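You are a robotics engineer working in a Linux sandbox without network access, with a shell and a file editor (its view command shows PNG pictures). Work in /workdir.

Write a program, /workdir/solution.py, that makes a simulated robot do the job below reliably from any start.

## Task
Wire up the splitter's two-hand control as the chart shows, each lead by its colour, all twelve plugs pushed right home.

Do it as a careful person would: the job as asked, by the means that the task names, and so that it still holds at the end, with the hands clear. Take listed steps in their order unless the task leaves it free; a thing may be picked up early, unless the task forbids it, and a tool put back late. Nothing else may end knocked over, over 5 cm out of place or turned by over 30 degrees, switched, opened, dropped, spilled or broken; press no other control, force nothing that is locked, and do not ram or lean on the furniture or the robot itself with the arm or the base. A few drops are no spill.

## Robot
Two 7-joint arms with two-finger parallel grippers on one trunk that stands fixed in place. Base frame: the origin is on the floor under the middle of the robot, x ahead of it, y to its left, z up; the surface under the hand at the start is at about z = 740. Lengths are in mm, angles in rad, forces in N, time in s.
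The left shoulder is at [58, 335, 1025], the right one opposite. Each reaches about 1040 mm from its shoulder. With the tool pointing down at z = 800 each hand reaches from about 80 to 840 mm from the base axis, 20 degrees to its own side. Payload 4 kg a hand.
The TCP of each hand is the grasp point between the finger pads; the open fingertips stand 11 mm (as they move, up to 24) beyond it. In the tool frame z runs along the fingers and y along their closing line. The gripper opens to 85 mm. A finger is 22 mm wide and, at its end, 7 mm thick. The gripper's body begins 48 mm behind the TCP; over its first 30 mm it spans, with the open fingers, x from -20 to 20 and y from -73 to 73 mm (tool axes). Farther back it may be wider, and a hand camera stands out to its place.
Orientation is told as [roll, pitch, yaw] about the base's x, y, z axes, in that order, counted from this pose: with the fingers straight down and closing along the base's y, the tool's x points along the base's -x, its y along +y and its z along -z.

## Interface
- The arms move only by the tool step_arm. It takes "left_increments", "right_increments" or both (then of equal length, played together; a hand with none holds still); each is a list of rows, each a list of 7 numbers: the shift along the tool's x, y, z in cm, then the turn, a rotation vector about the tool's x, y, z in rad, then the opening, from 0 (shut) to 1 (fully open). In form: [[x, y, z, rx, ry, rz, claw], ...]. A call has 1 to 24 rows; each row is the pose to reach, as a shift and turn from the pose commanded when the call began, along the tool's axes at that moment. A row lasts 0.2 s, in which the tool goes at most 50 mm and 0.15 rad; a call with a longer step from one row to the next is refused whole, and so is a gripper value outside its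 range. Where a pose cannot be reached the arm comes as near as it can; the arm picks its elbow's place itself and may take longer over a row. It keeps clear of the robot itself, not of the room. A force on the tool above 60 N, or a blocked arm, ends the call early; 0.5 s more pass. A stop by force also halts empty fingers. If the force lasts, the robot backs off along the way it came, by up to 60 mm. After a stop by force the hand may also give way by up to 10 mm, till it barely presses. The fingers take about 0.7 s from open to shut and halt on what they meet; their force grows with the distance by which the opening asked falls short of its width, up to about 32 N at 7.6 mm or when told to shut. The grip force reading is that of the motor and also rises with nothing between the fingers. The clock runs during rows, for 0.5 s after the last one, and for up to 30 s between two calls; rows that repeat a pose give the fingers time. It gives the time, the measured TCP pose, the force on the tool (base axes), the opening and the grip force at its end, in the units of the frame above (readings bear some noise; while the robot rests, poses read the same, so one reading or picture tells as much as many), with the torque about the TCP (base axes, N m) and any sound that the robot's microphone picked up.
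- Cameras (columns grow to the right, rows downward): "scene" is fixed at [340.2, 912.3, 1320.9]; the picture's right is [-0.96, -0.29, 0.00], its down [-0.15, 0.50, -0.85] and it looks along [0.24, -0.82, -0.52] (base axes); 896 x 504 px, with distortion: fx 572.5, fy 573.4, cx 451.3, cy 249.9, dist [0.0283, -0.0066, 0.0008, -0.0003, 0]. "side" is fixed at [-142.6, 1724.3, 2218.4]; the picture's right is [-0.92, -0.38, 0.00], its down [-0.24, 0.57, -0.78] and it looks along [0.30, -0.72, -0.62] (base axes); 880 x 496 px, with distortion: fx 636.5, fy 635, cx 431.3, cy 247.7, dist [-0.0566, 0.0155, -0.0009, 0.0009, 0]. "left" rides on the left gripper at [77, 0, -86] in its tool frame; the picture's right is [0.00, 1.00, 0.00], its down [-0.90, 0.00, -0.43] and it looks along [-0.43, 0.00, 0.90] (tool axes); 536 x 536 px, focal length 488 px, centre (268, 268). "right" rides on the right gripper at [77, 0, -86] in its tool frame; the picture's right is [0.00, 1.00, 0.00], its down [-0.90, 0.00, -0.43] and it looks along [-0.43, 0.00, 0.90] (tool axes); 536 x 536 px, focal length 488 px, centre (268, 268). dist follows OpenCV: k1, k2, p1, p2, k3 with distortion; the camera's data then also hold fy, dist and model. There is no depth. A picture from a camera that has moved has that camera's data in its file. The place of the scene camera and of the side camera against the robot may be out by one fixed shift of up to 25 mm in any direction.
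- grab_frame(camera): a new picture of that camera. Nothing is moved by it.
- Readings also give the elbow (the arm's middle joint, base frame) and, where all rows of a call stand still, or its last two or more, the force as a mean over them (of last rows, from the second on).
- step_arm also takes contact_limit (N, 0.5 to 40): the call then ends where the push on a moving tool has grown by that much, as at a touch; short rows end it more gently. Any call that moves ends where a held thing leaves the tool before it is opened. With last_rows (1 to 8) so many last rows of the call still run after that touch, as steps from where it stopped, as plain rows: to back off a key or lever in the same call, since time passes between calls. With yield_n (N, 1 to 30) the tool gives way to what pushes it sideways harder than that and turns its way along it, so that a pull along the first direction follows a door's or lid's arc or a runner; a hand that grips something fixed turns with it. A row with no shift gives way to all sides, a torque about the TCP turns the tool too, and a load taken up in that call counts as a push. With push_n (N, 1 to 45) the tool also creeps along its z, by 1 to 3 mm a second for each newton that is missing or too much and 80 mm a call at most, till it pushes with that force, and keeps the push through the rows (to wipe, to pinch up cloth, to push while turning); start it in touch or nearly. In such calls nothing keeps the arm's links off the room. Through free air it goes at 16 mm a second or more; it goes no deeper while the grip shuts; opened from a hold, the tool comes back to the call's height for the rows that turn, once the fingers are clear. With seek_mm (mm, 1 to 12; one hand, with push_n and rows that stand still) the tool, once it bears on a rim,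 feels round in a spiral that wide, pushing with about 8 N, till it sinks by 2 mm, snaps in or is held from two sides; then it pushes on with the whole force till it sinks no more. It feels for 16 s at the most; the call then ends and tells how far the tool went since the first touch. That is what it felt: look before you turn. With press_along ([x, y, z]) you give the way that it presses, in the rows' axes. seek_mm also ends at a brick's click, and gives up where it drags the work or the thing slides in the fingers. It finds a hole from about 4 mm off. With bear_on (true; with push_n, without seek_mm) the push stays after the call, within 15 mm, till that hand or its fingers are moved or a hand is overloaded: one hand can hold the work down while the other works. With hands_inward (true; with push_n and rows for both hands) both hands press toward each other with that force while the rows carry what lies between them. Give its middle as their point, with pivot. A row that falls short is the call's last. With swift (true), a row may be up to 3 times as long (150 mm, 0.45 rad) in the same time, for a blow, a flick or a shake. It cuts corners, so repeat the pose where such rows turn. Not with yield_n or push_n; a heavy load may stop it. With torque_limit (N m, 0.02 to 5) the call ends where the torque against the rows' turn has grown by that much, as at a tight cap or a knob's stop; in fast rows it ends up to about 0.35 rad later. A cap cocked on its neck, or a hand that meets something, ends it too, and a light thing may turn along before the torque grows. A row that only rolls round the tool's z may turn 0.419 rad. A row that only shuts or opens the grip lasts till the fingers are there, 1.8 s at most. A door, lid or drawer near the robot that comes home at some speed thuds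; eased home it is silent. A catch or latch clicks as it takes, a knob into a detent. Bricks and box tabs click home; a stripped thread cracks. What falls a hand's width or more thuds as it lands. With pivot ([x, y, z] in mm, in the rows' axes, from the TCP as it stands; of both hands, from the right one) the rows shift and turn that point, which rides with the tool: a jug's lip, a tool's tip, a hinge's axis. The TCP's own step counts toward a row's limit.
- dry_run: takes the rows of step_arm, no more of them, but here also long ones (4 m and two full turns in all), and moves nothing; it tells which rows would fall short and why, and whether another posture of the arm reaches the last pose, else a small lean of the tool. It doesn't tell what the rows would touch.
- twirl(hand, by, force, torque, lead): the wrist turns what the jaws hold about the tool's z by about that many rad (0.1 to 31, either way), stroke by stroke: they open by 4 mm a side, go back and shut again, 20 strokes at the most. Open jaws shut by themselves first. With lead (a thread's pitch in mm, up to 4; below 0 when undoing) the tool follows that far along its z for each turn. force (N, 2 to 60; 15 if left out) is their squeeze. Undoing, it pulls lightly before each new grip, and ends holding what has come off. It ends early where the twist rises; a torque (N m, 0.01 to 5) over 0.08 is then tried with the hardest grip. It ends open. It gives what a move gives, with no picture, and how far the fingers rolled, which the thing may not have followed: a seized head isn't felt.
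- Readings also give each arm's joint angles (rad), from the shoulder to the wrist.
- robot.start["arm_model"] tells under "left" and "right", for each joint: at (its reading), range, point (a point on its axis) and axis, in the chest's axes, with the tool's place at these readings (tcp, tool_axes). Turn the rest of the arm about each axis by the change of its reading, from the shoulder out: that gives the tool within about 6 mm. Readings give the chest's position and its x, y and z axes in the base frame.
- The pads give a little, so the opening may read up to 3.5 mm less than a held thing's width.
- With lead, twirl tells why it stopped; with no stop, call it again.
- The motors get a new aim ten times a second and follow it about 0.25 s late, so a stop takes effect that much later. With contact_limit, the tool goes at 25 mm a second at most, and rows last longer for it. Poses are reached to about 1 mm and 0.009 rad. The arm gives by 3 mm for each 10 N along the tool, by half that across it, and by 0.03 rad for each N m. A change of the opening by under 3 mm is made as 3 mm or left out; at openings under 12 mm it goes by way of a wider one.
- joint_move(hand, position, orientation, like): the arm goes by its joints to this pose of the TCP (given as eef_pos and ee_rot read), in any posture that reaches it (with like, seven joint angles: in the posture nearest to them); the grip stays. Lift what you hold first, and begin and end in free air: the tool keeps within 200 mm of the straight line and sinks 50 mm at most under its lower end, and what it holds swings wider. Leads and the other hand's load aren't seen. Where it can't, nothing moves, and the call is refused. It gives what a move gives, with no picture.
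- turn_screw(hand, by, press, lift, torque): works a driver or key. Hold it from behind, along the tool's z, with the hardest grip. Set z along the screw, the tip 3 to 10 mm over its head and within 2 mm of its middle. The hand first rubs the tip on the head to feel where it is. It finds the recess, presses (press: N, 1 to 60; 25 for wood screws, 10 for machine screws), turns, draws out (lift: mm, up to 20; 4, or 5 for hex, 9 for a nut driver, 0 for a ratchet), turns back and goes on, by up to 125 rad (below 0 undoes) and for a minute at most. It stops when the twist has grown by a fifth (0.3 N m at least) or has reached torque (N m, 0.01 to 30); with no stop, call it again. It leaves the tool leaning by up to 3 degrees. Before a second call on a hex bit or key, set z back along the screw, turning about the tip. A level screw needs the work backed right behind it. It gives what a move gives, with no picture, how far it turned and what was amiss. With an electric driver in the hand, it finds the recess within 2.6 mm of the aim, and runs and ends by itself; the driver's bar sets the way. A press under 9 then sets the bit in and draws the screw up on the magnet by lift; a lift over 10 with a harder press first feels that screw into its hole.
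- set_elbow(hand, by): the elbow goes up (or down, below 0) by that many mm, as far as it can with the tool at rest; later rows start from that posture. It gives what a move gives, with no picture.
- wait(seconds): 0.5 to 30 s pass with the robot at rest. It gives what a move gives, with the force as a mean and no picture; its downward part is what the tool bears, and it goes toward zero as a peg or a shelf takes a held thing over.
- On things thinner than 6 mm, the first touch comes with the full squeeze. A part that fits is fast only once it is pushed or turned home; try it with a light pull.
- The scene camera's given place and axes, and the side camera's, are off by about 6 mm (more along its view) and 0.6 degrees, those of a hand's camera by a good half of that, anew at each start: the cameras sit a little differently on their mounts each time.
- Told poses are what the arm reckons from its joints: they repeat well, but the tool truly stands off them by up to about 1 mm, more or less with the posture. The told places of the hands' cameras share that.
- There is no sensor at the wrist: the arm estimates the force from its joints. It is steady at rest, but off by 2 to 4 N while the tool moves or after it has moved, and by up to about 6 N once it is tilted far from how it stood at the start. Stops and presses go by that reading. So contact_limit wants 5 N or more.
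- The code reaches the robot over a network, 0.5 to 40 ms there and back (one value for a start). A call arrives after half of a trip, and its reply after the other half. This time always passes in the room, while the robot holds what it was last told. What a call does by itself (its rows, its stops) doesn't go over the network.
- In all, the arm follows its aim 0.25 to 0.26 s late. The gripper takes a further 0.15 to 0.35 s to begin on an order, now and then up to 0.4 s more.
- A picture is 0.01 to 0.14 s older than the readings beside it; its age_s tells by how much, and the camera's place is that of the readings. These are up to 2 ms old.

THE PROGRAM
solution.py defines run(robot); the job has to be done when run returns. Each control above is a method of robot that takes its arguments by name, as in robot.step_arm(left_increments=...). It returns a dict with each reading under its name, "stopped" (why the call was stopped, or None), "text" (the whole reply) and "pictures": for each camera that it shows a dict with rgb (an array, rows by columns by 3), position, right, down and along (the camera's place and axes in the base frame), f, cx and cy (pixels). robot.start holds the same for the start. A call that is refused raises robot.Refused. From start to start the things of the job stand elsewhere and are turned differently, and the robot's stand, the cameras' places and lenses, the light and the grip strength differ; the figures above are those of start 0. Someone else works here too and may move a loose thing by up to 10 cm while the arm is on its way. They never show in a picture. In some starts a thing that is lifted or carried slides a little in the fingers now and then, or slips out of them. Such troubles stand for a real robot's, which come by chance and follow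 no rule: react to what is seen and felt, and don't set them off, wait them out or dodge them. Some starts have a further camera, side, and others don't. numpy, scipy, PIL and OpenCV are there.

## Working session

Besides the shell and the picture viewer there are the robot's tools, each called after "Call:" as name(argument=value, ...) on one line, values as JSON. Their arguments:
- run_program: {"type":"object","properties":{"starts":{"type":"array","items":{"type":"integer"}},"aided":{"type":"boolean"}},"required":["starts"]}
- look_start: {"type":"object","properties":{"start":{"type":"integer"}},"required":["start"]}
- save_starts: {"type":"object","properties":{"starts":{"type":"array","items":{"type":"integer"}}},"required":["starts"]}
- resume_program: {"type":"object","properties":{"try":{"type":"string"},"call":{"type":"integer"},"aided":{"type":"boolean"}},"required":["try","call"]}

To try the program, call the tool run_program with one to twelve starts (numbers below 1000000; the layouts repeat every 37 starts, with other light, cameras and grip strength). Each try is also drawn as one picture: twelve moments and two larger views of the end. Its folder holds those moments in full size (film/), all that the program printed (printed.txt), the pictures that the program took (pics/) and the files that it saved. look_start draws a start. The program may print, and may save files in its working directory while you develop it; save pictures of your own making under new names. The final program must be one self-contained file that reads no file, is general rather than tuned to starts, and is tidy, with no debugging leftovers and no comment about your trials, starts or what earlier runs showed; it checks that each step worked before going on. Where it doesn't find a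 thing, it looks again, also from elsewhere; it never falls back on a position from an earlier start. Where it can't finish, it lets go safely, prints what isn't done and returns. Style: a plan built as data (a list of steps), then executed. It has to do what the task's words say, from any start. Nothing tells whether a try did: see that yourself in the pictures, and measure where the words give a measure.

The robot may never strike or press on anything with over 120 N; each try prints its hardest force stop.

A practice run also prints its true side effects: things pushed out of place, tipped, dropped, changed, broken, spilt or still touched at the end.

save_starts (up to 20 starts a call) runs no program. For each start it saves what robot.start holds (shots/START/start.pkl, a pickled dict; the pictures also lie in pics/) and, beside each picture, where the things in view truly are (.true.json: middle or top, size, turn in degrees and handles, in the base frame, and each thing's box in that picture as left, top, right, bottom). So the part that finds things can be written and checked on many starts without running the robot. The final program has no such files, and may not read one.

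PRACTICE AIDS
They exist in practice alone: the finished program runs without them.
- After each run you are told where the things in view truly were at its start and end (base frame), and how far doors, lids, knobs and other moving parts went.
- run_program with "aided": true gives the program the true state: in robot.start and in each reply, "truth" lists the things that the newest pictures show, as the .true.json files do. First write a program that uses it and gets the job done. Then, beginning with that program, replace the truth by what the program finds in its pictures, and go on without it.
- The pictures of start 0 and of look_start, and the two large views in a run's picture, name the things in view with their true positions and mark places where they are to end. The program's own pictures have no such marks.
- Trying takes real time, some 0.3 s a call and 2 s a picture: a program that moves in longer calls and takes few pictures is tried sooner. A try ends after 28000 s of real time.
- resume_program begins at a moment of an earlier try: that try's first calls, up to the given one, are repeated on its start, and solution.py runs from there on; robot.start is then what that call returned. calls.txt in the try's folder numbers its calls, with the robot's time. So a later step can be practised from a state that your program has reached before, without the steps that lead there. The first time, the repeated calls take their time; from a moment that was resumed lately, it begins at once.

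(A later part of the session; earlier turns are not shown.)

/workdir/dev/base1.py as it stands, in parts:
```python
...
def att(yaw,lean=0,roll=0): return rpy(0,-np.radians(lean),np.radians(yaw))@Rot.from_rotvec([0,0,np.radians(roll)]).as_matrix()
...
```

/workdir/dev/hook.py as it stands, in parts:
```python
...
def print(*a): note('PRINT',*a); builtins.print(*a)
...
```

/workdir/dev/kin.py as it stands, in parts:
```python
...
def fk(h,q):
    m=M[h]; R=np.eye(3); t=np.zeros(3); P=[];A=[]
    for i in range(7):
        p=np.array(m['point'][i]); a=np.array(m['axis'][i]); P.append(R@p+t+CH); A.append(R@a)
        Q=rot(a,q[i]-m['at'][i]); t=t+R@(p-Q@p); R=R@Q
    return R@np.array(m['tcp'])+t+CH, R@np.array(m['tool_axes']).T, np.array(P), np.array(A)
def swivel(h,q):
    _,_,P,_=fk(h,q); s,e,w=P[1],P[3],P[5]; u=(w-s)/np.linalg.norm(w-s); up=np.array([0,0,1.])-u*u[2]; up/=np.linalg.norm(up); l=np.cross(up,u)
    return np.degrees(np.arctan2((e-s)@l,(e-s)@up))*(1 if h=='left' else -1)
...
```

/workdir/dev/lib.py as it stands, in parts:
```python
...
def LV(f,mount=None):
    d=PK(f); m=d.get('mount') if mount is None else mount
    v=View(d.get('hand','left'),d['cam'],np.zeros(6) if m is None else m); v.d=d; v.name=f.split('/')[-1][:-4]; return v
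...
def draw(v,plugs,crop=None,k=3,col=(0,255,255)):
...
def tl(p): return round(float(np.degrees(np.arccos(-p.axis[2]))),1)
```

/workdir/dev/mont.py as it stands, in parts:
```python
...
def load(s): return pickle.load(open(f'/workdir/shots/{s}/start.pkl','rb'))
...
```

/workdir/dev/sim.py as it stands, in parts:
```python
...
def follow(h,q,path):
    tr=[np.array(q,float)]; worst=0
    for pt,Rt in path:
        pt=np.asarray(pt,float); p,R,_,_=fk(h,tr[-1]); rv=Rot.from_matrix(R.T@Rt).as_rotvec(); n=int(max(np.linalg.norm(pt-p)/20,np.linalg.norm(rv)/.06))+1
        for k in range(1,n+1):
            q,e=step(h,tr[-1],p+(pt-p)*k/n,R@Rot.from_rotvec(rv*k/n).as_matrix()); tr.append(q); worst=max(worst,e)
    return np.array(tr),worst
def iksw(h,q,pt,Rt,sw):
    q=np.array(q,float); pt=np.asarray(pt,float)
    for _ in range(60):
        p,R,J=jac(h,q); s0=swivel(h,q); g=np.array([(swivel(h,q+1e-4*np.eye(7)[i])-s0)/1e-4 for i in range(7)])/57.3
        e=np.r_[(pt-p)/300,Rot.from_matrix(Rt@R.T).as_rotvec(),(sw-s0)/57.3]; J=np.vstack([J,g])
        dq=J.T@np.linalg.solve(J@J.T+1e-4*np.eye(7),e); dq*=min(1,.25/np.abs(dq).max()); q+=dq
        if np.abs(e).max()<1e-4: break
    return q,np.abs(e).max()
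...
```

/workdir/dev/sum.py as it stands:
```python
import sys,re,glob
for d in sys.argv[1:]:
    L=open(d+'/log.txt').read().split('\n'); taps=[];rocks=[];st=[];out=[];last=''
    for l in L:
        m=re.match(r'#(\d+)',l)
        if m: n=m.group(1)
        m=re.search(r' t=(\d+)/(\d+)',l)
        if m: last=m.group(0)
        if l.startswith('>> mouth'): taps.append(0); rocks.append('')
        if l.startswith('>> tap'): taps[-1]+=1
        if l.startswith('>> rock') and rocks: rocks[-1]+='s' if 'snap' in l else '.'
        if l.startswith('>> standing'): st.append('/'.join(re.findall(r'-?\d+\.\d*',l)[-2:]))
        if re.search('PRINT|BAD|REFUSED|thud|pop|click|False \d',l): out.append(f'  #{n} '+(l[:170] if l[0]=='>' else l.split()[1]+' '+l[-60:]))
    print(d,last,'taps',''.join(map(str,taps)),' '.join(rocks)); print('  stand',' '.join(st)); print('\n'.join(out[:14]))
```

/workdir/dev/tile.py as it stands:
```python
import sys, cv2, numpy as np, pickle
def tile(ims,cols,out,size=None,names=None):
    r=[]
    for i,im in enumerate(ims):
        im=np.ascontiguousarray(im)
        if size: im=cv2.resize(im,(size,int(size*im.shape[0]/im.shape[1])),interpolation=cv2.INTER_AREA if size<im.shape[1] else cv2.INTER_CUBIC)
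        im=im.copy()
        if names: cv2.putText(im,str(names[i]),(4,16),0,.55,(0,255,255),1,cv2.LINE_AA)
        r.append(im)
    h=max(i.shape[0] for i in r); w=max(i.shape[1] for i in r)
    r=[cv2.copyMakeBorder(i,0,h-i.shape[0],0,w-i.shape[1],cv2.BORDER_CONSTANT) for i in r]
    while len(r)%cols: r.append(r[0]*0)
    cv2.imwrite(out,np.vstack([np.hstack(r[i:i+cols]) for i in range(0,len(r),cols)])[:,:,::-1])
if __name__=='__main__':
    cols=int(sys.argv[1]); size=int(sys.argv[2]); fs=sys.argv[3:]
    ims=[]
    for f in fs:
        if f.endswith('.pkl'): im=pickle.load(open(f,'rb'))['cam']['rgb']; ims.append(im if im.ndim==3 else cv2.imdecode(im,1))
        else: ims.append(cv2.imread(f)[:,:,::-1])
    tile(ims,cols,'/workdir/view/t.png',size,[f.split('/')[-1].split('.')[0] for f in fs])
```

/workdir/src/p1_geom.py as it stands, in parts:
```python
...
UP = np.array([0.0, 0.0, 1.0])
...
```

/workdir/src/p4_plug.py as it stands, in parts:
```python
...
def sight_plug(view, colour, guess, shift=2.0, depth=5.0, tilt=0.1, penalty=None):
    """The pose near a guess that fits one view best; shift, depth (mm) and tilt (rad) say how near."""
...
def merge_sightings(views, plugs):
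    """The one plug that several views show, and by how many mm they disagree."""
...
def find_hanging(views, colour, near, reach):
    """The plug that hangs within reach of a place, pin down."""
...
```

```bash
cd /workdir; grep -n -B8 -A16 "PRINT white" runs/018_start8/log.txt | cut -c1-200;  grep -n -B5 -A3 "PRINT yellow" runs/018_start8/log.txt | cut -c1-220
```

```text
22-#21 pic left pick_up [481,334,747]t90 [478,300,747]t90
23-#22 pick_up t=48/67 l [485,336,841] F[-2,0,0] op28.1 j[-0.7,1.0,-1.3,1.8,-2.1,-1.2,-1.3] e1261  
24-#23 pic left pick_up [481,334,747]t90 [478,300,747]t90
25->> lying [482.1 334.2 742.9] [-0.95 -0.3  -0.11] 2.20 0.7 True 28
26-#24 pick_up t=50/69 l [486,336,788] F[-1,0,0] op28.1 j[-0.7,1.1,-1.2,1.9,-2.0,-1.1,-1.3] e1233  
27-#25 pick_up/feel t=51/72 l [486,336,766] F[1,0,2] op28.1 j[-0.7,1.1,-1.2,1.9,-1.9,-1.1,-1.3] e1222  
28-#26 pick_up/grip t=52/75 l [486,336,766] F[1,0,2] op14.3 j[-0.7,1.1,-1.2,1.9,-1.9,-1.1,-1.3] e1222  
29-#27 take_hanging/hold_up t=54/80 l [486,336,907] F[0,0,0] op0.0 j[-0.8,0.8,-1.4,1.9,-2.1,-1.2,-1.2] e1310 stopped in row 7 (left hand): the held thing left the tool; the commanded pose is now the m
30:>> PRINT white lead: stopped in row 7 (left hand): the held thing left the tool; the commanded pose is now the measured one
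31-#28 wait t=56/82   
32-#29 park/swing_to t=58/84 l [470,330,1100] F[0,2,1] op0.0 j[-0.8,0.7,-1.7,1.4,-2.4,-1.8,-0.7] e1346  
33-#30 park/swing_to t=59/86 r [470,-330,1100] F[0,-1,0] op85.3 j[-0.8,0.7,-1.6,1.4,-2.4,-1.8,-0.7] e1347  
34-#31 park/swing_to t=60/86 l [470,330,1100] F[0,2,1] op0.0 j[-0.8,0.7,-1.7,1.4,-2.4,-1.8,-0.7] e1346  
35-#32 park/swing_to t=60/87 r [470,-330,1100] F[0,-1,0] op85.3 j[-0.8,0.7,-1.6,1.4,-2.4,-1.8,-0.7] e1347  
36-#33 spot_lead/look_from t=61/88 l [470,330,1100] F[0,0,1] op84.0 j[-0.8,0.7,-1.7,1.4,-2.4,-1.8,-0.7] e1346 | r [470,-330,1099] F[0,-1,2] op85.3 j[-0.8,0.7,-1.7,1.4,-2.4,-1.8,-0.7] e1346  
37-#34 pic left spot_lead/look_from [470,329,747]t90 [479,300,747]t90
38-#35 pic right spot_lead/look_from [470,329,747]t90 [479,300,747]t90
39-#36 pick_up t=65/94 l [453,381,897] F[-1,2,1] op85.3 j[-0.9,0.9,-1.4,1.9,-2.2,-1.3,-1.1] e1293  
40-#37 pic left pick_up [470,329,747]t90 [479,300,747]t90
41-#38 pick_up t=67/99 l [474,329,842] F[-1,0,1] op28.3 j[-0.7,1.0,-1.3,1.9,-2.1,-1.2,-1.3] e1265  
42-#39 pic left pick_up [470,329,747]t90 [479,300,747]t90
43->> lying [470.7 328.8 743.8] [-0.95 -0.29 -0.12] 2.16 0.5 True 28
44-#40 pick_up t=69/101 l [475,329,789] F[1,1,-1] op28.3 j[-0.7,1.1,-1.2,1.9,-2.0,-1.1,-1.3] e1236  
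45-#41 pick_up/feel t=71/104 l [475,328,771] F[0,-1,2] op28.3 j[-0.7,1.1,-1.2,1.9,-1.9,-1.1,-1.3] e1228 stopped in row 5 (left hand): the force on the tool changed by as much as was asked; the command
46-#42 pick_up/grip t=72/108 l [474,329,771] F[0,-1,1] op14.0 j[-0.7,1.1,-1.2,1.9,-1.9,-1.1,-1.3] e1228  
532-#448 release/grip t=703/1732 r [639,108,826] F[1,2,1] op28.1 j[-2.4,-0.9,-3.1,1.3,-3.0,-0.5,-0.3] e1283  
533-#449 plug_in/let_go t=704/1738 r [614,95,879] F[2,2,-1] op28.3 j[-2.4,-0.8,-3.1,1.4,-3.0,-0.5,-0.3] e1324  
534-#450 pic right plug_in/let_go [649,113,812]t0 [530,326,935]t2 lerr[0.2,-0.4,-1.7]t+2
535->> standing B [1.79 1.25]
536-#451 plug_in/let_go t=706/1742 r [482,-73,1007] F[0,-2,1] op28.3 j[-2.5,-0.2,-3.0,1.8,-3.1,-0.8,-0.2] e1433  
537:>> PRINT yellow lead: the right hand fell short of its aim
538-#452 wait t=708/1744   
539-#453 park/swing_to t=713/1752 r [470,-330,1100] F[1,-2,0] op28.3 j[-0.8,0.7,-1.7,1.4,-2.4,-1.8,-0.7] e1345  
540-#454 plug_in t=715/1759 l [519,249,859] F[2,0,0] op14.8 j[-0.8,1.0,-1.4,2.3,-1.2,-0.8,-1.3] e1254  
```

```bash
cd /workdir; sed -i "s/re.search('PRINT/re.search(r'PRINT/" dev/sum.py; cat dev/kin.py dev/sim.py dev/t8.py; grep -h ">> hanging.* h-\?[0-9]" runs/018*/log.txt | cut -c12-100 | sed 's/  */ /g'
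```

```text
import numpy as np, pickle
from scipy.spatial.transform import Rotation as Rot
D=pickle.load(open('/workdir/shots/0/start.pkl','rb')); M=D['arm_model']; CH=np.array([0,0,1024.7])
def rot(a,t):
    a=np.asarray(a,float);a=a/np.linalg.norm(a);K=np.array([[0,-a[2],a[1]],[a[2],0,-a[0]],[-a[1],a[0],0]]);return np.eye(3)+np.sin(t)*K+(1-np.cos(t))*K@K
def fk(h,q):
    m=M[h]; R=np.eye(3); t=np.zeros(3); P=[];A=[]
    for i in range(7):
        p=np.array(m['point'][i]); a=np.array(m['axis'][i]); P.append(R@p+t+CH); A.append(R@a)
        Q=rot(a,q[i]-m['at'][i]); t=t+R@(p-Q@p); R=R@Q
    return R@np.array(m['tcp'])+t+CH, R@np.array(m['tool_axes']).T, np.array(P), np.array(A)
def swivel(h,q):
    _,_,P,_=fk(h,q); s,e,w=P[1],P[3],P[5]; u=(w-s)/np.linalg.norm(w-s); up=np.array([0,0,1.])-u*u[2]; up/=np.linalg.norm(up); l=np.cross(up,u)
    return np.degrees(np.arctan2((e-s)@l,(e-s)@up))*(1 if h=='left' else -1)
if __name__=='__main__':
    import re,sys
    for f in sys.argv[1:]:
        for l in open(f):
            m=re.search(r' ([lr]) t=([\d.]+) .* j (\[.*?\])',l)
            if m:
                h={'l':'left','r':'right'}[m[1]]; q=eval(m[3]); p,R,P,A=fk(h,q); print(m[1],m[2],p.round(),'elb',P[3].round(),'wr',P[5].round(),round(swivel(h,q)),q[4:])
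import numpy as np
from kin import *
from base1 import att,rpy,unit,ang
LO=np.array(M['left']['range'])[:,0]; HI=np.array(M['left']['range'])[:,1]
def jac(h,q):
    p,R,P,A=fk(h,q); return p,R,np.vstack([np.cross(A,p-P).T/300,A.T])
def step(h,q,pt,Rt,it=6,W=np.ones(7)):
    q=np.array(q,float)
    for _ in range(it):
        p,R,J=jac(h,q); e=np.r_[(pt-p)/300,Rot.from_matrix(Rt@R.T).as_rotvec()]
        if np.abs(e).max()<2e-4: break
        w=W.copy()
        for k in range(3):
            dq=w*(J.T@np.linalg.solve((J*w)@J.T+1e-4*np.eye(6),e))
            bad=((q+dq>HI)|(q+dq<LO))&(w>0)
            if not bad.any(): break
            w[bad]=0
        dq*=min(1,.3/np.abs(dq).max()); q=np.clip(q+dq,LO,HI)
    p,R,_=jac(h,q); return q,np.linalg.norm(pt-p)+300*ang(R,Rt)
def follow(h,q,path):
    tr=[np.array(q,float)]; worst=0
    for pt,Rt in path:
        pt=np.asarray(pt,float); p,R,_,_=fk(h,tr[-1]); rv=Rot.from_matrix(R.T@Rt).as_rotvec(); n=int(max(np.linalg.norm(pt-p)/20,np.linalg.norm(rv)/.06))+1
        for k in range(1,n+1):
            q,e=step(h,tr[-1],p+(pt-p)*k/n,R@Rot.from_rotvec(rv*k/n).as_matrix()); tr.append(q); worst=max(worst,e)
    return np.array(tr),worst
def iksw(h,q,pt,Rt,sw):
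    q=np.array(q,float); pt=np.asarray(pt,float)
    for _ in range(60):
        p,R,J=jac(h,q); s0=swivel(h,q); g=np.array([(swivel(h,q+1e-4*np.eye(7)[i])-s0)/1e-4 for i in range(7)])/57.3
        e=np.r_[(pt-p)/300,Rot.from_matrix(Rt@R.T).as_rotvec(),(sw-s0)/57.3]; J=np.vstack([J,g])
        dq=J.T@np.linalg.solve(J@J.T+1e-4*np.eye(7),e); dq*=min(1,.25/np.abs(dq).max()); q+=dq
        if np.abs(e).max()<1e-4: break
    return q,np.abs(e).max()
if __name__=='__main__':
    X=np.array([450,0.])
    def holder(s): R=att(-50*s,50); return np.r_[X,1280]-unit(R[:,2]*[1,1,0])*45,R
    q=D['right_joint angles']; R=att(1)
    for path in ([([481,-246,800],R)],[([520,-246,900],R),([500,-200,1150],att(20,30)),holder(-1)],[([440,-120,1100],att(50,50)),([450,-25,940],att(60,55))]):
        tr,w=follow('right',q,path); q=tr[-1]; print(q.round(2),w)
    q=D['left_joint angles']
    for path in ([([400,200,1000],att(-40,25))],[([385,112,930],att(-60,25))],[([487,32,908],att(-60,25))],[([440,110,1080],att(-55,40)),holder(1)],[([470,130,1100],att(-40,30)),([500,170,1000],att(-25,25))]):
        tr,w=follow('left',q,path); q=tr[-1]; print(q.round(2),w)
from sim import *
from base1 import att
def tw(h): return np.array([np.cos(np.radians(h)),np.sin(np.radians(h)),0])
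h='left'
q0,e=iksw(h,[-0.8,0.75,-1.71,1.39,-2.37,-1.79,-0.75],[470,330,1100],att(0),65)
H=np.array([470,0,1305.]); UP=np.array([0,0,1.])
def run(name,legs,q=q0,show=True):
    for n,path in legs:
        if n=='sw':
            p,R,_,_=fk(h,q); s0=swivel(h,q)
            for s in np.linspace(s0,path,12): q,_=iksw(h,q,p,R,s)
            tr=q[None]; w=0
        else: tr,w=follow(h,q,path); q=tr[-1]
        P=fk(h,q)[2]
        if show: print(f' {name} {n:5s}',q.round(1),'sw',round(swivel(h,q)),'j5 %.1f..%.1f j6 %.1f..%.1f j4 %.1f'%(tr[:,4].min(),tr[:,4].max(),tr[:,5].min(),tr[:,5].max(),tr[:,3].max()),'err',round(w,1),'el',P[3].round())
    return q
near=H-365*UP
W=lambda hd:(near-120*tw(hd)+122*UP,att(hd,34))
p=np.array((500,400),float); top=np.r_[np.clip(p[0],470,580),p[1],1290]
q=run(str(p),[('pick',[(np.r_[p,880],att(-20)),(np.r_[p,765],att(-20))]),('lift',[(np.r_[p,835],att(-20)),(top,att(-15,50))]),('hang',[(H-50*tw(-60),att(-60,55))])],show=False)
for hd,sw in ((-90,60),(-100,60),(-100,None)):
  q1=run(f'rel{hd}',[('mid',[(H-190*UP+[0,140,0],att(hd,60))])]+([('sw',sw)] if sw else [])+[('down',[(H-370*UP-19*tw(hd),att(hd,88))]),('back',[(H-370*UP-100*tw(hd),att(hd,88)),W(-90)]),('v2',[W(-30)]),('take',[(near-100*tw(-55),att(-55,34)),(near,att(-55,34))]),('insp',[((500,80,1000),att(-50,45))]),('ins',[((520,195,915),att(-25,34)),((520,195,812),att(-25,34))])],q)
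[ 473.8 -50.4 1010.7] [-0.09 0.37 -0.92] 1.15 2.4 h80 s28
[ 460.3 25.7 1008.7] [ 0.01 -0.37 -0.93] 1.04 1.5 h-80 s28
[497.9 41.7 954.1] [-0.02 -0.04 -1. ] 2.03 0.8 h-70 s34
[483.8 -12.7 981.7] [-0.4 0.19 -0.9 ] 2.03 0.3 h90 s28
[508.8 -35.8 957.6] [-0.03 0.04 -1. ] 2.02 0.8 h70 s35
[429.3 -4.8 976.1] [ 0.49 0.11 -0.87] 2.05 1.0 h-20 s28
[501.2 -44.2 954.1] [ 0.29 0.05 -0.96] 1.52 0.9 h50 s28
[497.7 15.7 980.4] [-0.38 0.18 -0.91] 1.35 1.3 h-110 s38
[496.9 41.4 951.7] [-0.02 -0.04 -1. ] 1.92 0.8 h-70 s34
[483.8 -12.1 980.6] [-0.42 0.2 -0.88] 2.03 1.1 h100 s28
[508.1 -32.8 951.9] [-0.03 0.06 -1. ] 2.09 0.5 h70 s34
[431.3 -3.7 976.1] [ 0.49 0.1 -0.87] 1.91 0.8 h-20 s28
[503.3 -38.9 957.5] [-0.09 -0.01 -1. ] 1.51 1.4 h100 s36
[479.6 15.5 982.7] [-0.19 -0.39 -0.9 ] 1.36 1.8 h-90 s28
[497.9 40.7 954.3] [-0.02 -0.05 -1. ] 2.08 0.7 h-70 s34
[481.8 -13. 982.2] [-0.41 0.22 -0.89] 2.11 1.1 h100 s28
[508.9 -35.2 957.3] [-0.02 0.05 -1. ] 1.87 0.4 h70 s34
[430. -2.8 976.3] [ 0.48 0.1 -0.87] 2.02 1.0 h-20 s28
[499. -45.2 952.8] [-0.01 0.05 -1. ] 1.56 1.2 h70 s34
[485.7 17.4 983. ] [-0.41 -0.18 -0.89] 1.47 1.7 h-90 s28
[517.7 22.2 958.2] [-0.05 0.17 -0.98] 2.12 0.9 h10 s37
[498. -5.4 983.1] [ 0.08 -0.45 -0.89] 1.97 0.5 h10 s36
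[495.5 -45.8 956.6] [-0.03 0.02 -1. ] 1.99 1.2 h80 s35
[477.2 13.6 981.9] [-0.27 -0.36 -0.89] 1.91 1.3 h-100 s28
[499.5 42.4 944.1] [-0.03 -0.04 -1. ] 2.09 1.0 h-70 s35
[487.9 -13.6 977.7] [-0.41 0.11 -0.91] 2.13 1.1 h80 s34
[509.1 33.5 953.4] [-0.03 -0.02 -1. ] 1.99 1.1 h-80 s36
[431.5 3.1 975.6] [ 0.49 -0.1 -0.87] 2.08 0.7 h30 s28
[498.6 -42.9 950.9] [-0.02 0.03 -1. ] 2.08 1.3 h70 s35
[484.4 11.9 980.5] [-0.4 -0.16 -0.9 ] 2.03 0.9 h-80 s32
```

```bash
cd /workdir/dev; cat > t11.py <<'EOF'
from sim import *
from base1 import att
def tw(h): return np.array([np.cos(np.radians(h)),np.sin(np.radians(h)),0])
h='left'; UP=np.array([0,0,1.])
def elb(q,z):
    p,R,P,_=fk(h,q); s=swivel(h,q)
    while fk(h,q)[2][3][2]>z and s<120: s+=4; q,_=iksw(h,q,p,R,s)
    return q
def run(legs,q):
    out=''
    for n,path in legs:
        if n=='el': q=elb(q,path); continue
        tr,w=follow(h,q,path); q=tr[-1]
        out+=f" | {n} {q[[0,1,2,5,6]].round(1)} j2>{tr[:,1].min():.1f} j4<{tr[:,3].max():.1f} j6<{tr[:,5].max():.1f} e{fk(h,q)[2][3][2]:.0f}"+(f' ERR{w:.0f}' if w>3 else '')
    return q,out.replace('  ',' ')
for HX in (480,520):
  H=np.array([HX,0,1340.]); W=lambda hd:(H-250*UP-125*tw(hd),att(hd,34))
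  q0,_=follow(h,[-0.6,1.2,-2.1,1.6,-2.2,-1.5,0.3],[W(-105)]); q0=q0[-1]
  q0,o=run([('v',[W(-75),W(-45)])],q0); print(HX,o)
  for z in (1500,1250,1180):
    for hd,ln,dx in ((-20,57,-50),(10,36,0),(-70,36,15),(-100,50,0)):
        p=H+[dx-10,0,-350]
        q,o=run([('el',z),('take',[(p-110*tw(hd)+30*UP,att(hd,ln)),(p,att(hd,ln))]),('A',[((630,60,960),att(-25,30)),((630,60,830),att(-25,30))])],q0); print(z,hd,o)
EOF
python t11.py
```

```text
480  | v [-0.8 0.7 -2.1 -1.1 -0.8] j2>0.7 j4<2.0 j6<-1.1 e1353
1500 -20  | take [-1.4 -0.4 -2.3 -0.4 -2.9] j2>-0.4 j4<2.5 j6<-0.4 e1417 | A [-2.7 -0.7 -3.  0.2 -2.6] j2>-0.7 j4<2.3 j6<0.5 e1341
1500 10  | take [ 0.4 0.6 -0.9 -1.3 -1.9] j2>0.2 j4<2.0 j6<-0.9 e1378 | A [-0.1 1. -0.9 -0.7 -1.2] j2>0.6 j4<1.7 j6<-0.7 e1271
1500 -70  | take [-0.4 1.1 -1.8 -1. -0.3] j2>0.7 j4<2.0 j6<-1.0 e1222 | A [-0.2 1.1 -1.2 -0.9 -1.2] j2>1.0 j4<1.8 j6<-0.9 e1206
1500 -100  | take [-0.4 1.5 -2. -1.2 0.4] j2>0.7 j4<2.0 j6<-1.1 e1058 | A [-0.2 1.2 -1.3 -1. -1.2] j2>1.0 j4<1.8 j6<-1.0 e1177
1250 -20  | take [ 0.2 0.7 -1.4 -1.4 -2.3] j2>0.5 j4<2.4 j6<-1.4 e1346 | A [-0.2 1.2 -1.3 -1. -1.2] j2>0.7 j4<2.3 j6<-1.0 e1199
1250 10  | take [ 0.2 0.8 -1.4 -1.6 -2. ] j2>0.7 j4<2.0 j6<-1.6 e1312 | A [-0.2 1.3 -1.4 -1.1 -1.2] j2>0.8 j4<1.7 j6<-1.1 e1159
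1250 -70  | take [-0.2 1.5 -2.1 -1.5 -0.4] j2>1.0 j4<2.0 j6<-1.5 e1081 | A [-0.2 1.6 -1.8 -1.5 -1. ] j2>1.4 j4<1.8 j6<-1.5 e1028
1250 -100  | take [-0.2 1.7 -2.4 -1.5 0.3] j2>1.0 j4<2.0 j6<-1.5 e959 | A [-0.2 1.7 -1.9 -1.6 -1. ] j2>1.4 j4<1.8 j6<-1.5 e995
1180 -20  | take [ 0.2 1.1 -1.7 -1.9 -2.1] j2>0.8 j4<2.4 j6<-1.9 e1239 | A [-0.2 1.5 -1.6 -1.4 -1.1] j2>1.1 j4<2.3 j6<-1.4 e1075
1180 10  | take [ 0.2 1.1 -1.7 -1.9 -2.1] j2>1.0 j4<2.0 j6<-1.9 e1225 | A [-0.2 1.5 -1.7 -1.4 -1.1] j2>1.1 j4<1.7 j6<-1.4 e1057
1180 -70  | take [-0.  1.6 -2.4 -1.9 -0.4] j2>1.2 j4<2.0 j6<-1.9 e1000 | A [-0.1 1.8 -2.1 -1.8 -0.9] j2>1.6 j4<1.8 j6<-1.8 e924
1180 -100  | take [-0.  1.9 -2.7 -1.8 0.2] j2>1.2 j4<2.0 j6<-1.8 e907 | A [-0.1 1.9 -2.2 -1.9 -0.8] j2>1.6 j4<1.8 j6<-1.8 e901
520  | v [-0.7 0.8 -2. -1.1 -0.7] j2>0.8 j4<1.9 j6<-1.1 e1335
1500 -20  | take [-1.6 -0.4 -2.4 -0.4 -3. ] j2>-0.4 j4<2.4 j6<-0.3 e1414 | A [-2.7 -0.7 -3.  0.2 -2.6] j2>-0.7 j4<2.3 j6<0.5 e1341
1500 10  | take [ 0.3 0.7 -1. -1.3 -1.9] j2>0.4 j4<2.0 j6<-1.0 e1360 | A [-0.1 1. -1. -0.7 -1.2] j2>0.7 j4<1.7 j6<-0.7 e1256
1500 -70  | take [-0.4 1.2 -1.8 -1.1 -0.2] j2>0.8 j4<1.9 j6<-1.1 e1197 | A [-0.2 1.2 -1.3 -1. -1.2] j2>1.0 j4<1.7 j6<-1.0 e1194
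1500 -100  | take [-0.4 1.5 -2. -1.2 0.5] j2>0.8 j4<1.9 j6<-1.1 e1052 | A [-0.2 1.2 -1.3 -1.1 -1.2] j2>1.1 j4<1.7 j6<-1.0 e1173
1250 -20  | take [ 0.1 0.8 -1.4 -1.4 -2.1] j2>0.6 j4<2.4 j6<-1.4 e1320 | A [-0.2 1.2 -1.3 -1. -1.2] j2>0.8 j4<2.3 j6<-1.0 e1184
1250 10  | take [ 0.2 0.9 -1.4 -1.6 -1.9] j2>0.7 j4<2.0 j6<-1.5 e1301 | A [-0.2 1.3 -1.4 -1.1 -1.2] j2>0.9 j4<1.7 j6<-1.1 e1161
1250 -70  | take [-0.3 1.4 -2.1 -1.4 -0.3] j2>1.0 j4<1.9 j6<-1.4 e1095 | A [-0.2 1.5 -1.7 -1.4 -1.1] j2>1.3 j4<1.7 j6<-1.4 e1056
1250 -100  | take [-0.3 1.7 -2.3 -1.5 0.4] j2>1.0 j4<1.9 j6<-1.5 e982 | A [-0.2 1.6 -1.8 -1.5 -1. ] j2>1.4 j4<1.7 j6<-1.4 e1031
1180 -20  | take [ 0.1 1.1 -1.7 -1.8 -2. ] j2>0.9 j4<2.4 j6<-1.8 e1209 | A [-0.2 1.5 -1.7 -1.4 -1.1] j2>1.1 j4<2.3 j6<-1.4 e1066
1180 10  | take [ 0.2 1.1 -1.7 -1.9 -1.9] j2>1.0 j4<2.0 j6<-1.9 e1212 | A [-0.2 1.5 -1.7 -1.4 -1.1] j2>1.1 j4<1.7 j6<-1.4 e1056
1180 -70  | take [-0.1 1.6 -2.3 -1.8 -0.3] j2>1.2 j4<1.9 j6<-1.8 e1016 | A [-0.1 1.8 -2. -1.8 -0.9] j2>1.5 j4<1.7 j6<-1.8 e947
1180 -100  | take [-0.1 1.8 -2.6 -1.7 0.4] j2>1.2 j4<1.9 j6<-1.7 e930 | A [-0.1 1.8 -2.1 -1.8 -0.9] j2>1.6 j4<1.7 j6<-1.7 e925
```

```bash
cd /workdir; cat > dev/t12.py <<'EOF'
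exec(open('/workdir/dev/lib.py').read())
H=np.array([480,0,975.]); ims=[]
for run in sys.argv[1:]:
    fs=sorted(glob.glob(run+'/p*.pkl')); ds=[pickle.load(open(f,'rb')) for f in fs]; print(run, np.round(ds[-1]['board'],1))
    for i,d in enumerate(ds):
        if d['tag']!='take_hanging' : continue
        vs=[LV(f) for f in fs[i-3:i+1]]; c=d['colour']
        if c=='blue': continue
        T=[min((t for t in v.d['truth'] if t['name']==c+' plug'),key=lambda t:t['centre'][2]) for v in vs]
        p,m=find_hanging(vs[:3],c,H,(75,75,66)); ss=[sight_plug(v,c,p,shift=1,depth=3) for v in vs]; q,m2=merge_sightings(vs,ss)
        print(vs[3].name,c[:3],(p.middle-T[0]['centre']).round(1),(q.middle-T[3]['centre']).round(1),'t',tl(q),T[3]['tilt'],[round(float(s.score),1) for s in ss],round(m2,1),'mv',np.ptp([t['centre'] for t in T],axis=0).max().round())
        if c=='white': ims+=[draw(v,[s],35,160) for v,s in zip(vs,ss)]
tile(ims,8,'view/t.png',160)
EOF
python dev/t12.py runs/018_start* | sed 's/  */ /g'; cat runs/018*/log.txt | grep -o "^#[0-9]* [a-z_/]* .*" | python -c "
import sys,re,collections
m=collections.defaultdict(lambda:9)
for l in sys.stdin:
    if 'start8' in l: pass
    for j in re.findall(r'j\[(.*?)\]',l):
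        j=eval(j)
        if j[0]>-2 and j[1]>-.3: m[l.split()[1]]=min(m[l.split()[1]],j[1])
print({k:v for k,v in m.items() if v<.65})"
```

```text
runs/018_start1 [532.4 -49.9 738.4 0. ]
p0041_right whi [-1.4 -2.5 1.9] [-1.2 -2.4 0.7] t 22.4 22 [1.9, 2.0, 1.2, 2.0] 2.4 mv 0.0
p0074_left whi [-0.6 2.3 1.2] [-0.7 2.7 0.7] t 22.0 23 [2.0, 1.0, 1.5, 1.7] 1.5 mv 0.0
p0137_left red [ 0.2 -1.3 -2.3] [-0.1 -1.3 -1.9] t 2.7 3 [2.0, 2.3, 2.1, 2.2] 0.8 mv 0.0
p0158_right red [-1. 1.2 -2. ] [-1.2 0.3 -1.3] t 26.1 27 [2.0, 2.0, 2.3, 2.1] 0.3 mv 0.0
p0221_right gre [-0.2 -0.6 -0.1] [-0.2 -0.8 -0.4] t 2.6 3 [2.0, 2.0, 2.1, 2.1] 0.8 mv 0.0
p0248_left gre [-0.3 -0.7 -2.2] [ 0.3 0.2 -1.9] t 30.0 30 [2.2, 2.0, 2.2, 2.3] 1.0 mv 0.0
runs/018_start2 [583.6 -49.6 738.2 -0. ]
p0045_right whi [ 2.1 0.8 -1.9] [ 1.2 -0.2 -0.9] t 17.2 17 [2.0, 1.7, 1.5, 1.7] 0.9 mv 0.0
p0066_left whi [0.2 2. 2.3] [0.7 1.7 0.4] t 25.2 25 [2.0, 1.5, 1.3, 1.6] 1.3 mv 3.0
p0129_left red [ 2.1 -1.3 -1.1] [ 1.9 -1.6 -1.3] t 2.9 3 [2.0, 2.1, 1.9, 2.2] 0.8 mv 0.0
p0154_right red [ 0.8 0.8 -0.7] [ 0.8 0.9 -1.4] t 28.0 27 [2.2, 2.0, 2.1, 2.1] 1.1 mv 0.0
p0219_right gre [ 0.9 0.9 -0.6] [ 1.1 1.2 -1.1] t 3.6 3 [2.1, 2.1, 2.1, 2.1] 0.5 mv 0.0
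p0244_left gre [ 1.5 1.3 -0. ] [ 2.3 0.3 -0.9] t 29.9 30 [2.1, 2.0, 1.9, 2.2] 0.8 mv 0.0
runs/018_start5 [532.3 50.5 739.8 0. ]
p0047_right whi [-1.3 -1.7 3.1] [-0.7 -0.9 1.5] t 5.1 5 [2.0, 2.0, 1.5, 2.1] 1.4 mv 0.0
p0066_left whi [-0.7 -0.7 -0.1] [-0.4 -1.5 -0.3] t 25.9 28 [1.8, 1.4, 1.5, 1.4] 1.8 mv 0.0
p0130_left red [-0.1 -0.9 -1.4] [-0.1 -0.3 -0.7] t 3.2 3 [2.1, 2.3, 2.1, 2.3] 0.7 mv 0.0
p0151_right red [-0.6 -0.1 1.5] [-0.2 0. 1.2] t 27.6 28 [2.1, 2.2, 2.2, 2.2] 1.1 mv 0.0
p0212_right gre [ 0.3 1.2 -0. ] [-0.1 0.8 0.3] t 3.3 3 [2.2, 1.9, 2.2, 2.1] 0.4 mv 0.0
p0239_left gre [-0.7 1.5 1.1] [0. 1.2 0.3] t 29.5 30 [2.2, 2.0, 2.1, 2.3] 1.0 mv 0.0
runs/018_start8 [532.3 49.6 738.8 0. ]
p0067_right whi [ 0.2 -0.7 1.1] [ 0. -0.2 -0.2] t 3.1 3 [1.9, 1.9, 1.6, 2.0] 1.2 mv 0.0
p0086_left whi [-1.9 3.8 1.7] [-1.3 3.3 1. ] t 26.6 27 [1.8, 1.5, 1.6, 1.8] 1.7 mv 0.0
p0153_left red [ 0.1 -2.7 -3.4] [-0.3 -0.8 -1.8] t 10.3 10 [2.1, 2.1, 2.1, 2.2] 0.9 mv 0.0
p0174_right red [ 1.3 1.4 -1.5] [ 1. 0.6 -0.9] t 26.9 27 [2.1, 2.2, 2.0, 2.0] 0.5 mv 0.0
p0240_right gre [ 1. -0.2 1.6] [0.5 0.2 0.6] t 2.2 3 [2.2, 2.0, 2.1, 2.2] 1.2 mv 0.0
p0261_left gre [ 0.4 -5.2 -3.9] [-0.8 -3.5 -2.1] t 26.6 26 [1.9, 2.1, 2.1, 2.2] 1.3 mv 0.0
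p0412_left yel [-0.1 -1.2 -1.3] [ 0.1 -1.5 -1.6] t 2.2 3 [2.0, 2.2, 2.0, 2.2] 1.1 mv 0.0
p0437_right yel [ 0.2 -1.6 -0.2] [ 0.5 0.1 -1.4] t 30.0 29 [2.2, 2.1, 2.2, 2.2] 0.7 mv 0.0
p0500_right ora [ 0.9 -0.6 1.3] [ 0.6 0.1 -0.1] t 2.2 3 [2.1, 2.1, 2.1, 2.2] 1.3 mv 0.0
p0521_left ora [-0.8 -1.6 -1.4] [-1.6 -1.1 -0.5] t 25.7 26 [2.0, 2.2, 2.1, 2.3] 0.9 mv 0.0
{'read_wiring/look_from': 0.4, 'take_hanging/hold_up': 0.6, 'take_hanging/watch_hanging': 0.6, 'take_hanging': 0.6, 'plug_in/let_go': 0.5, 'look_from': 0.5}
```

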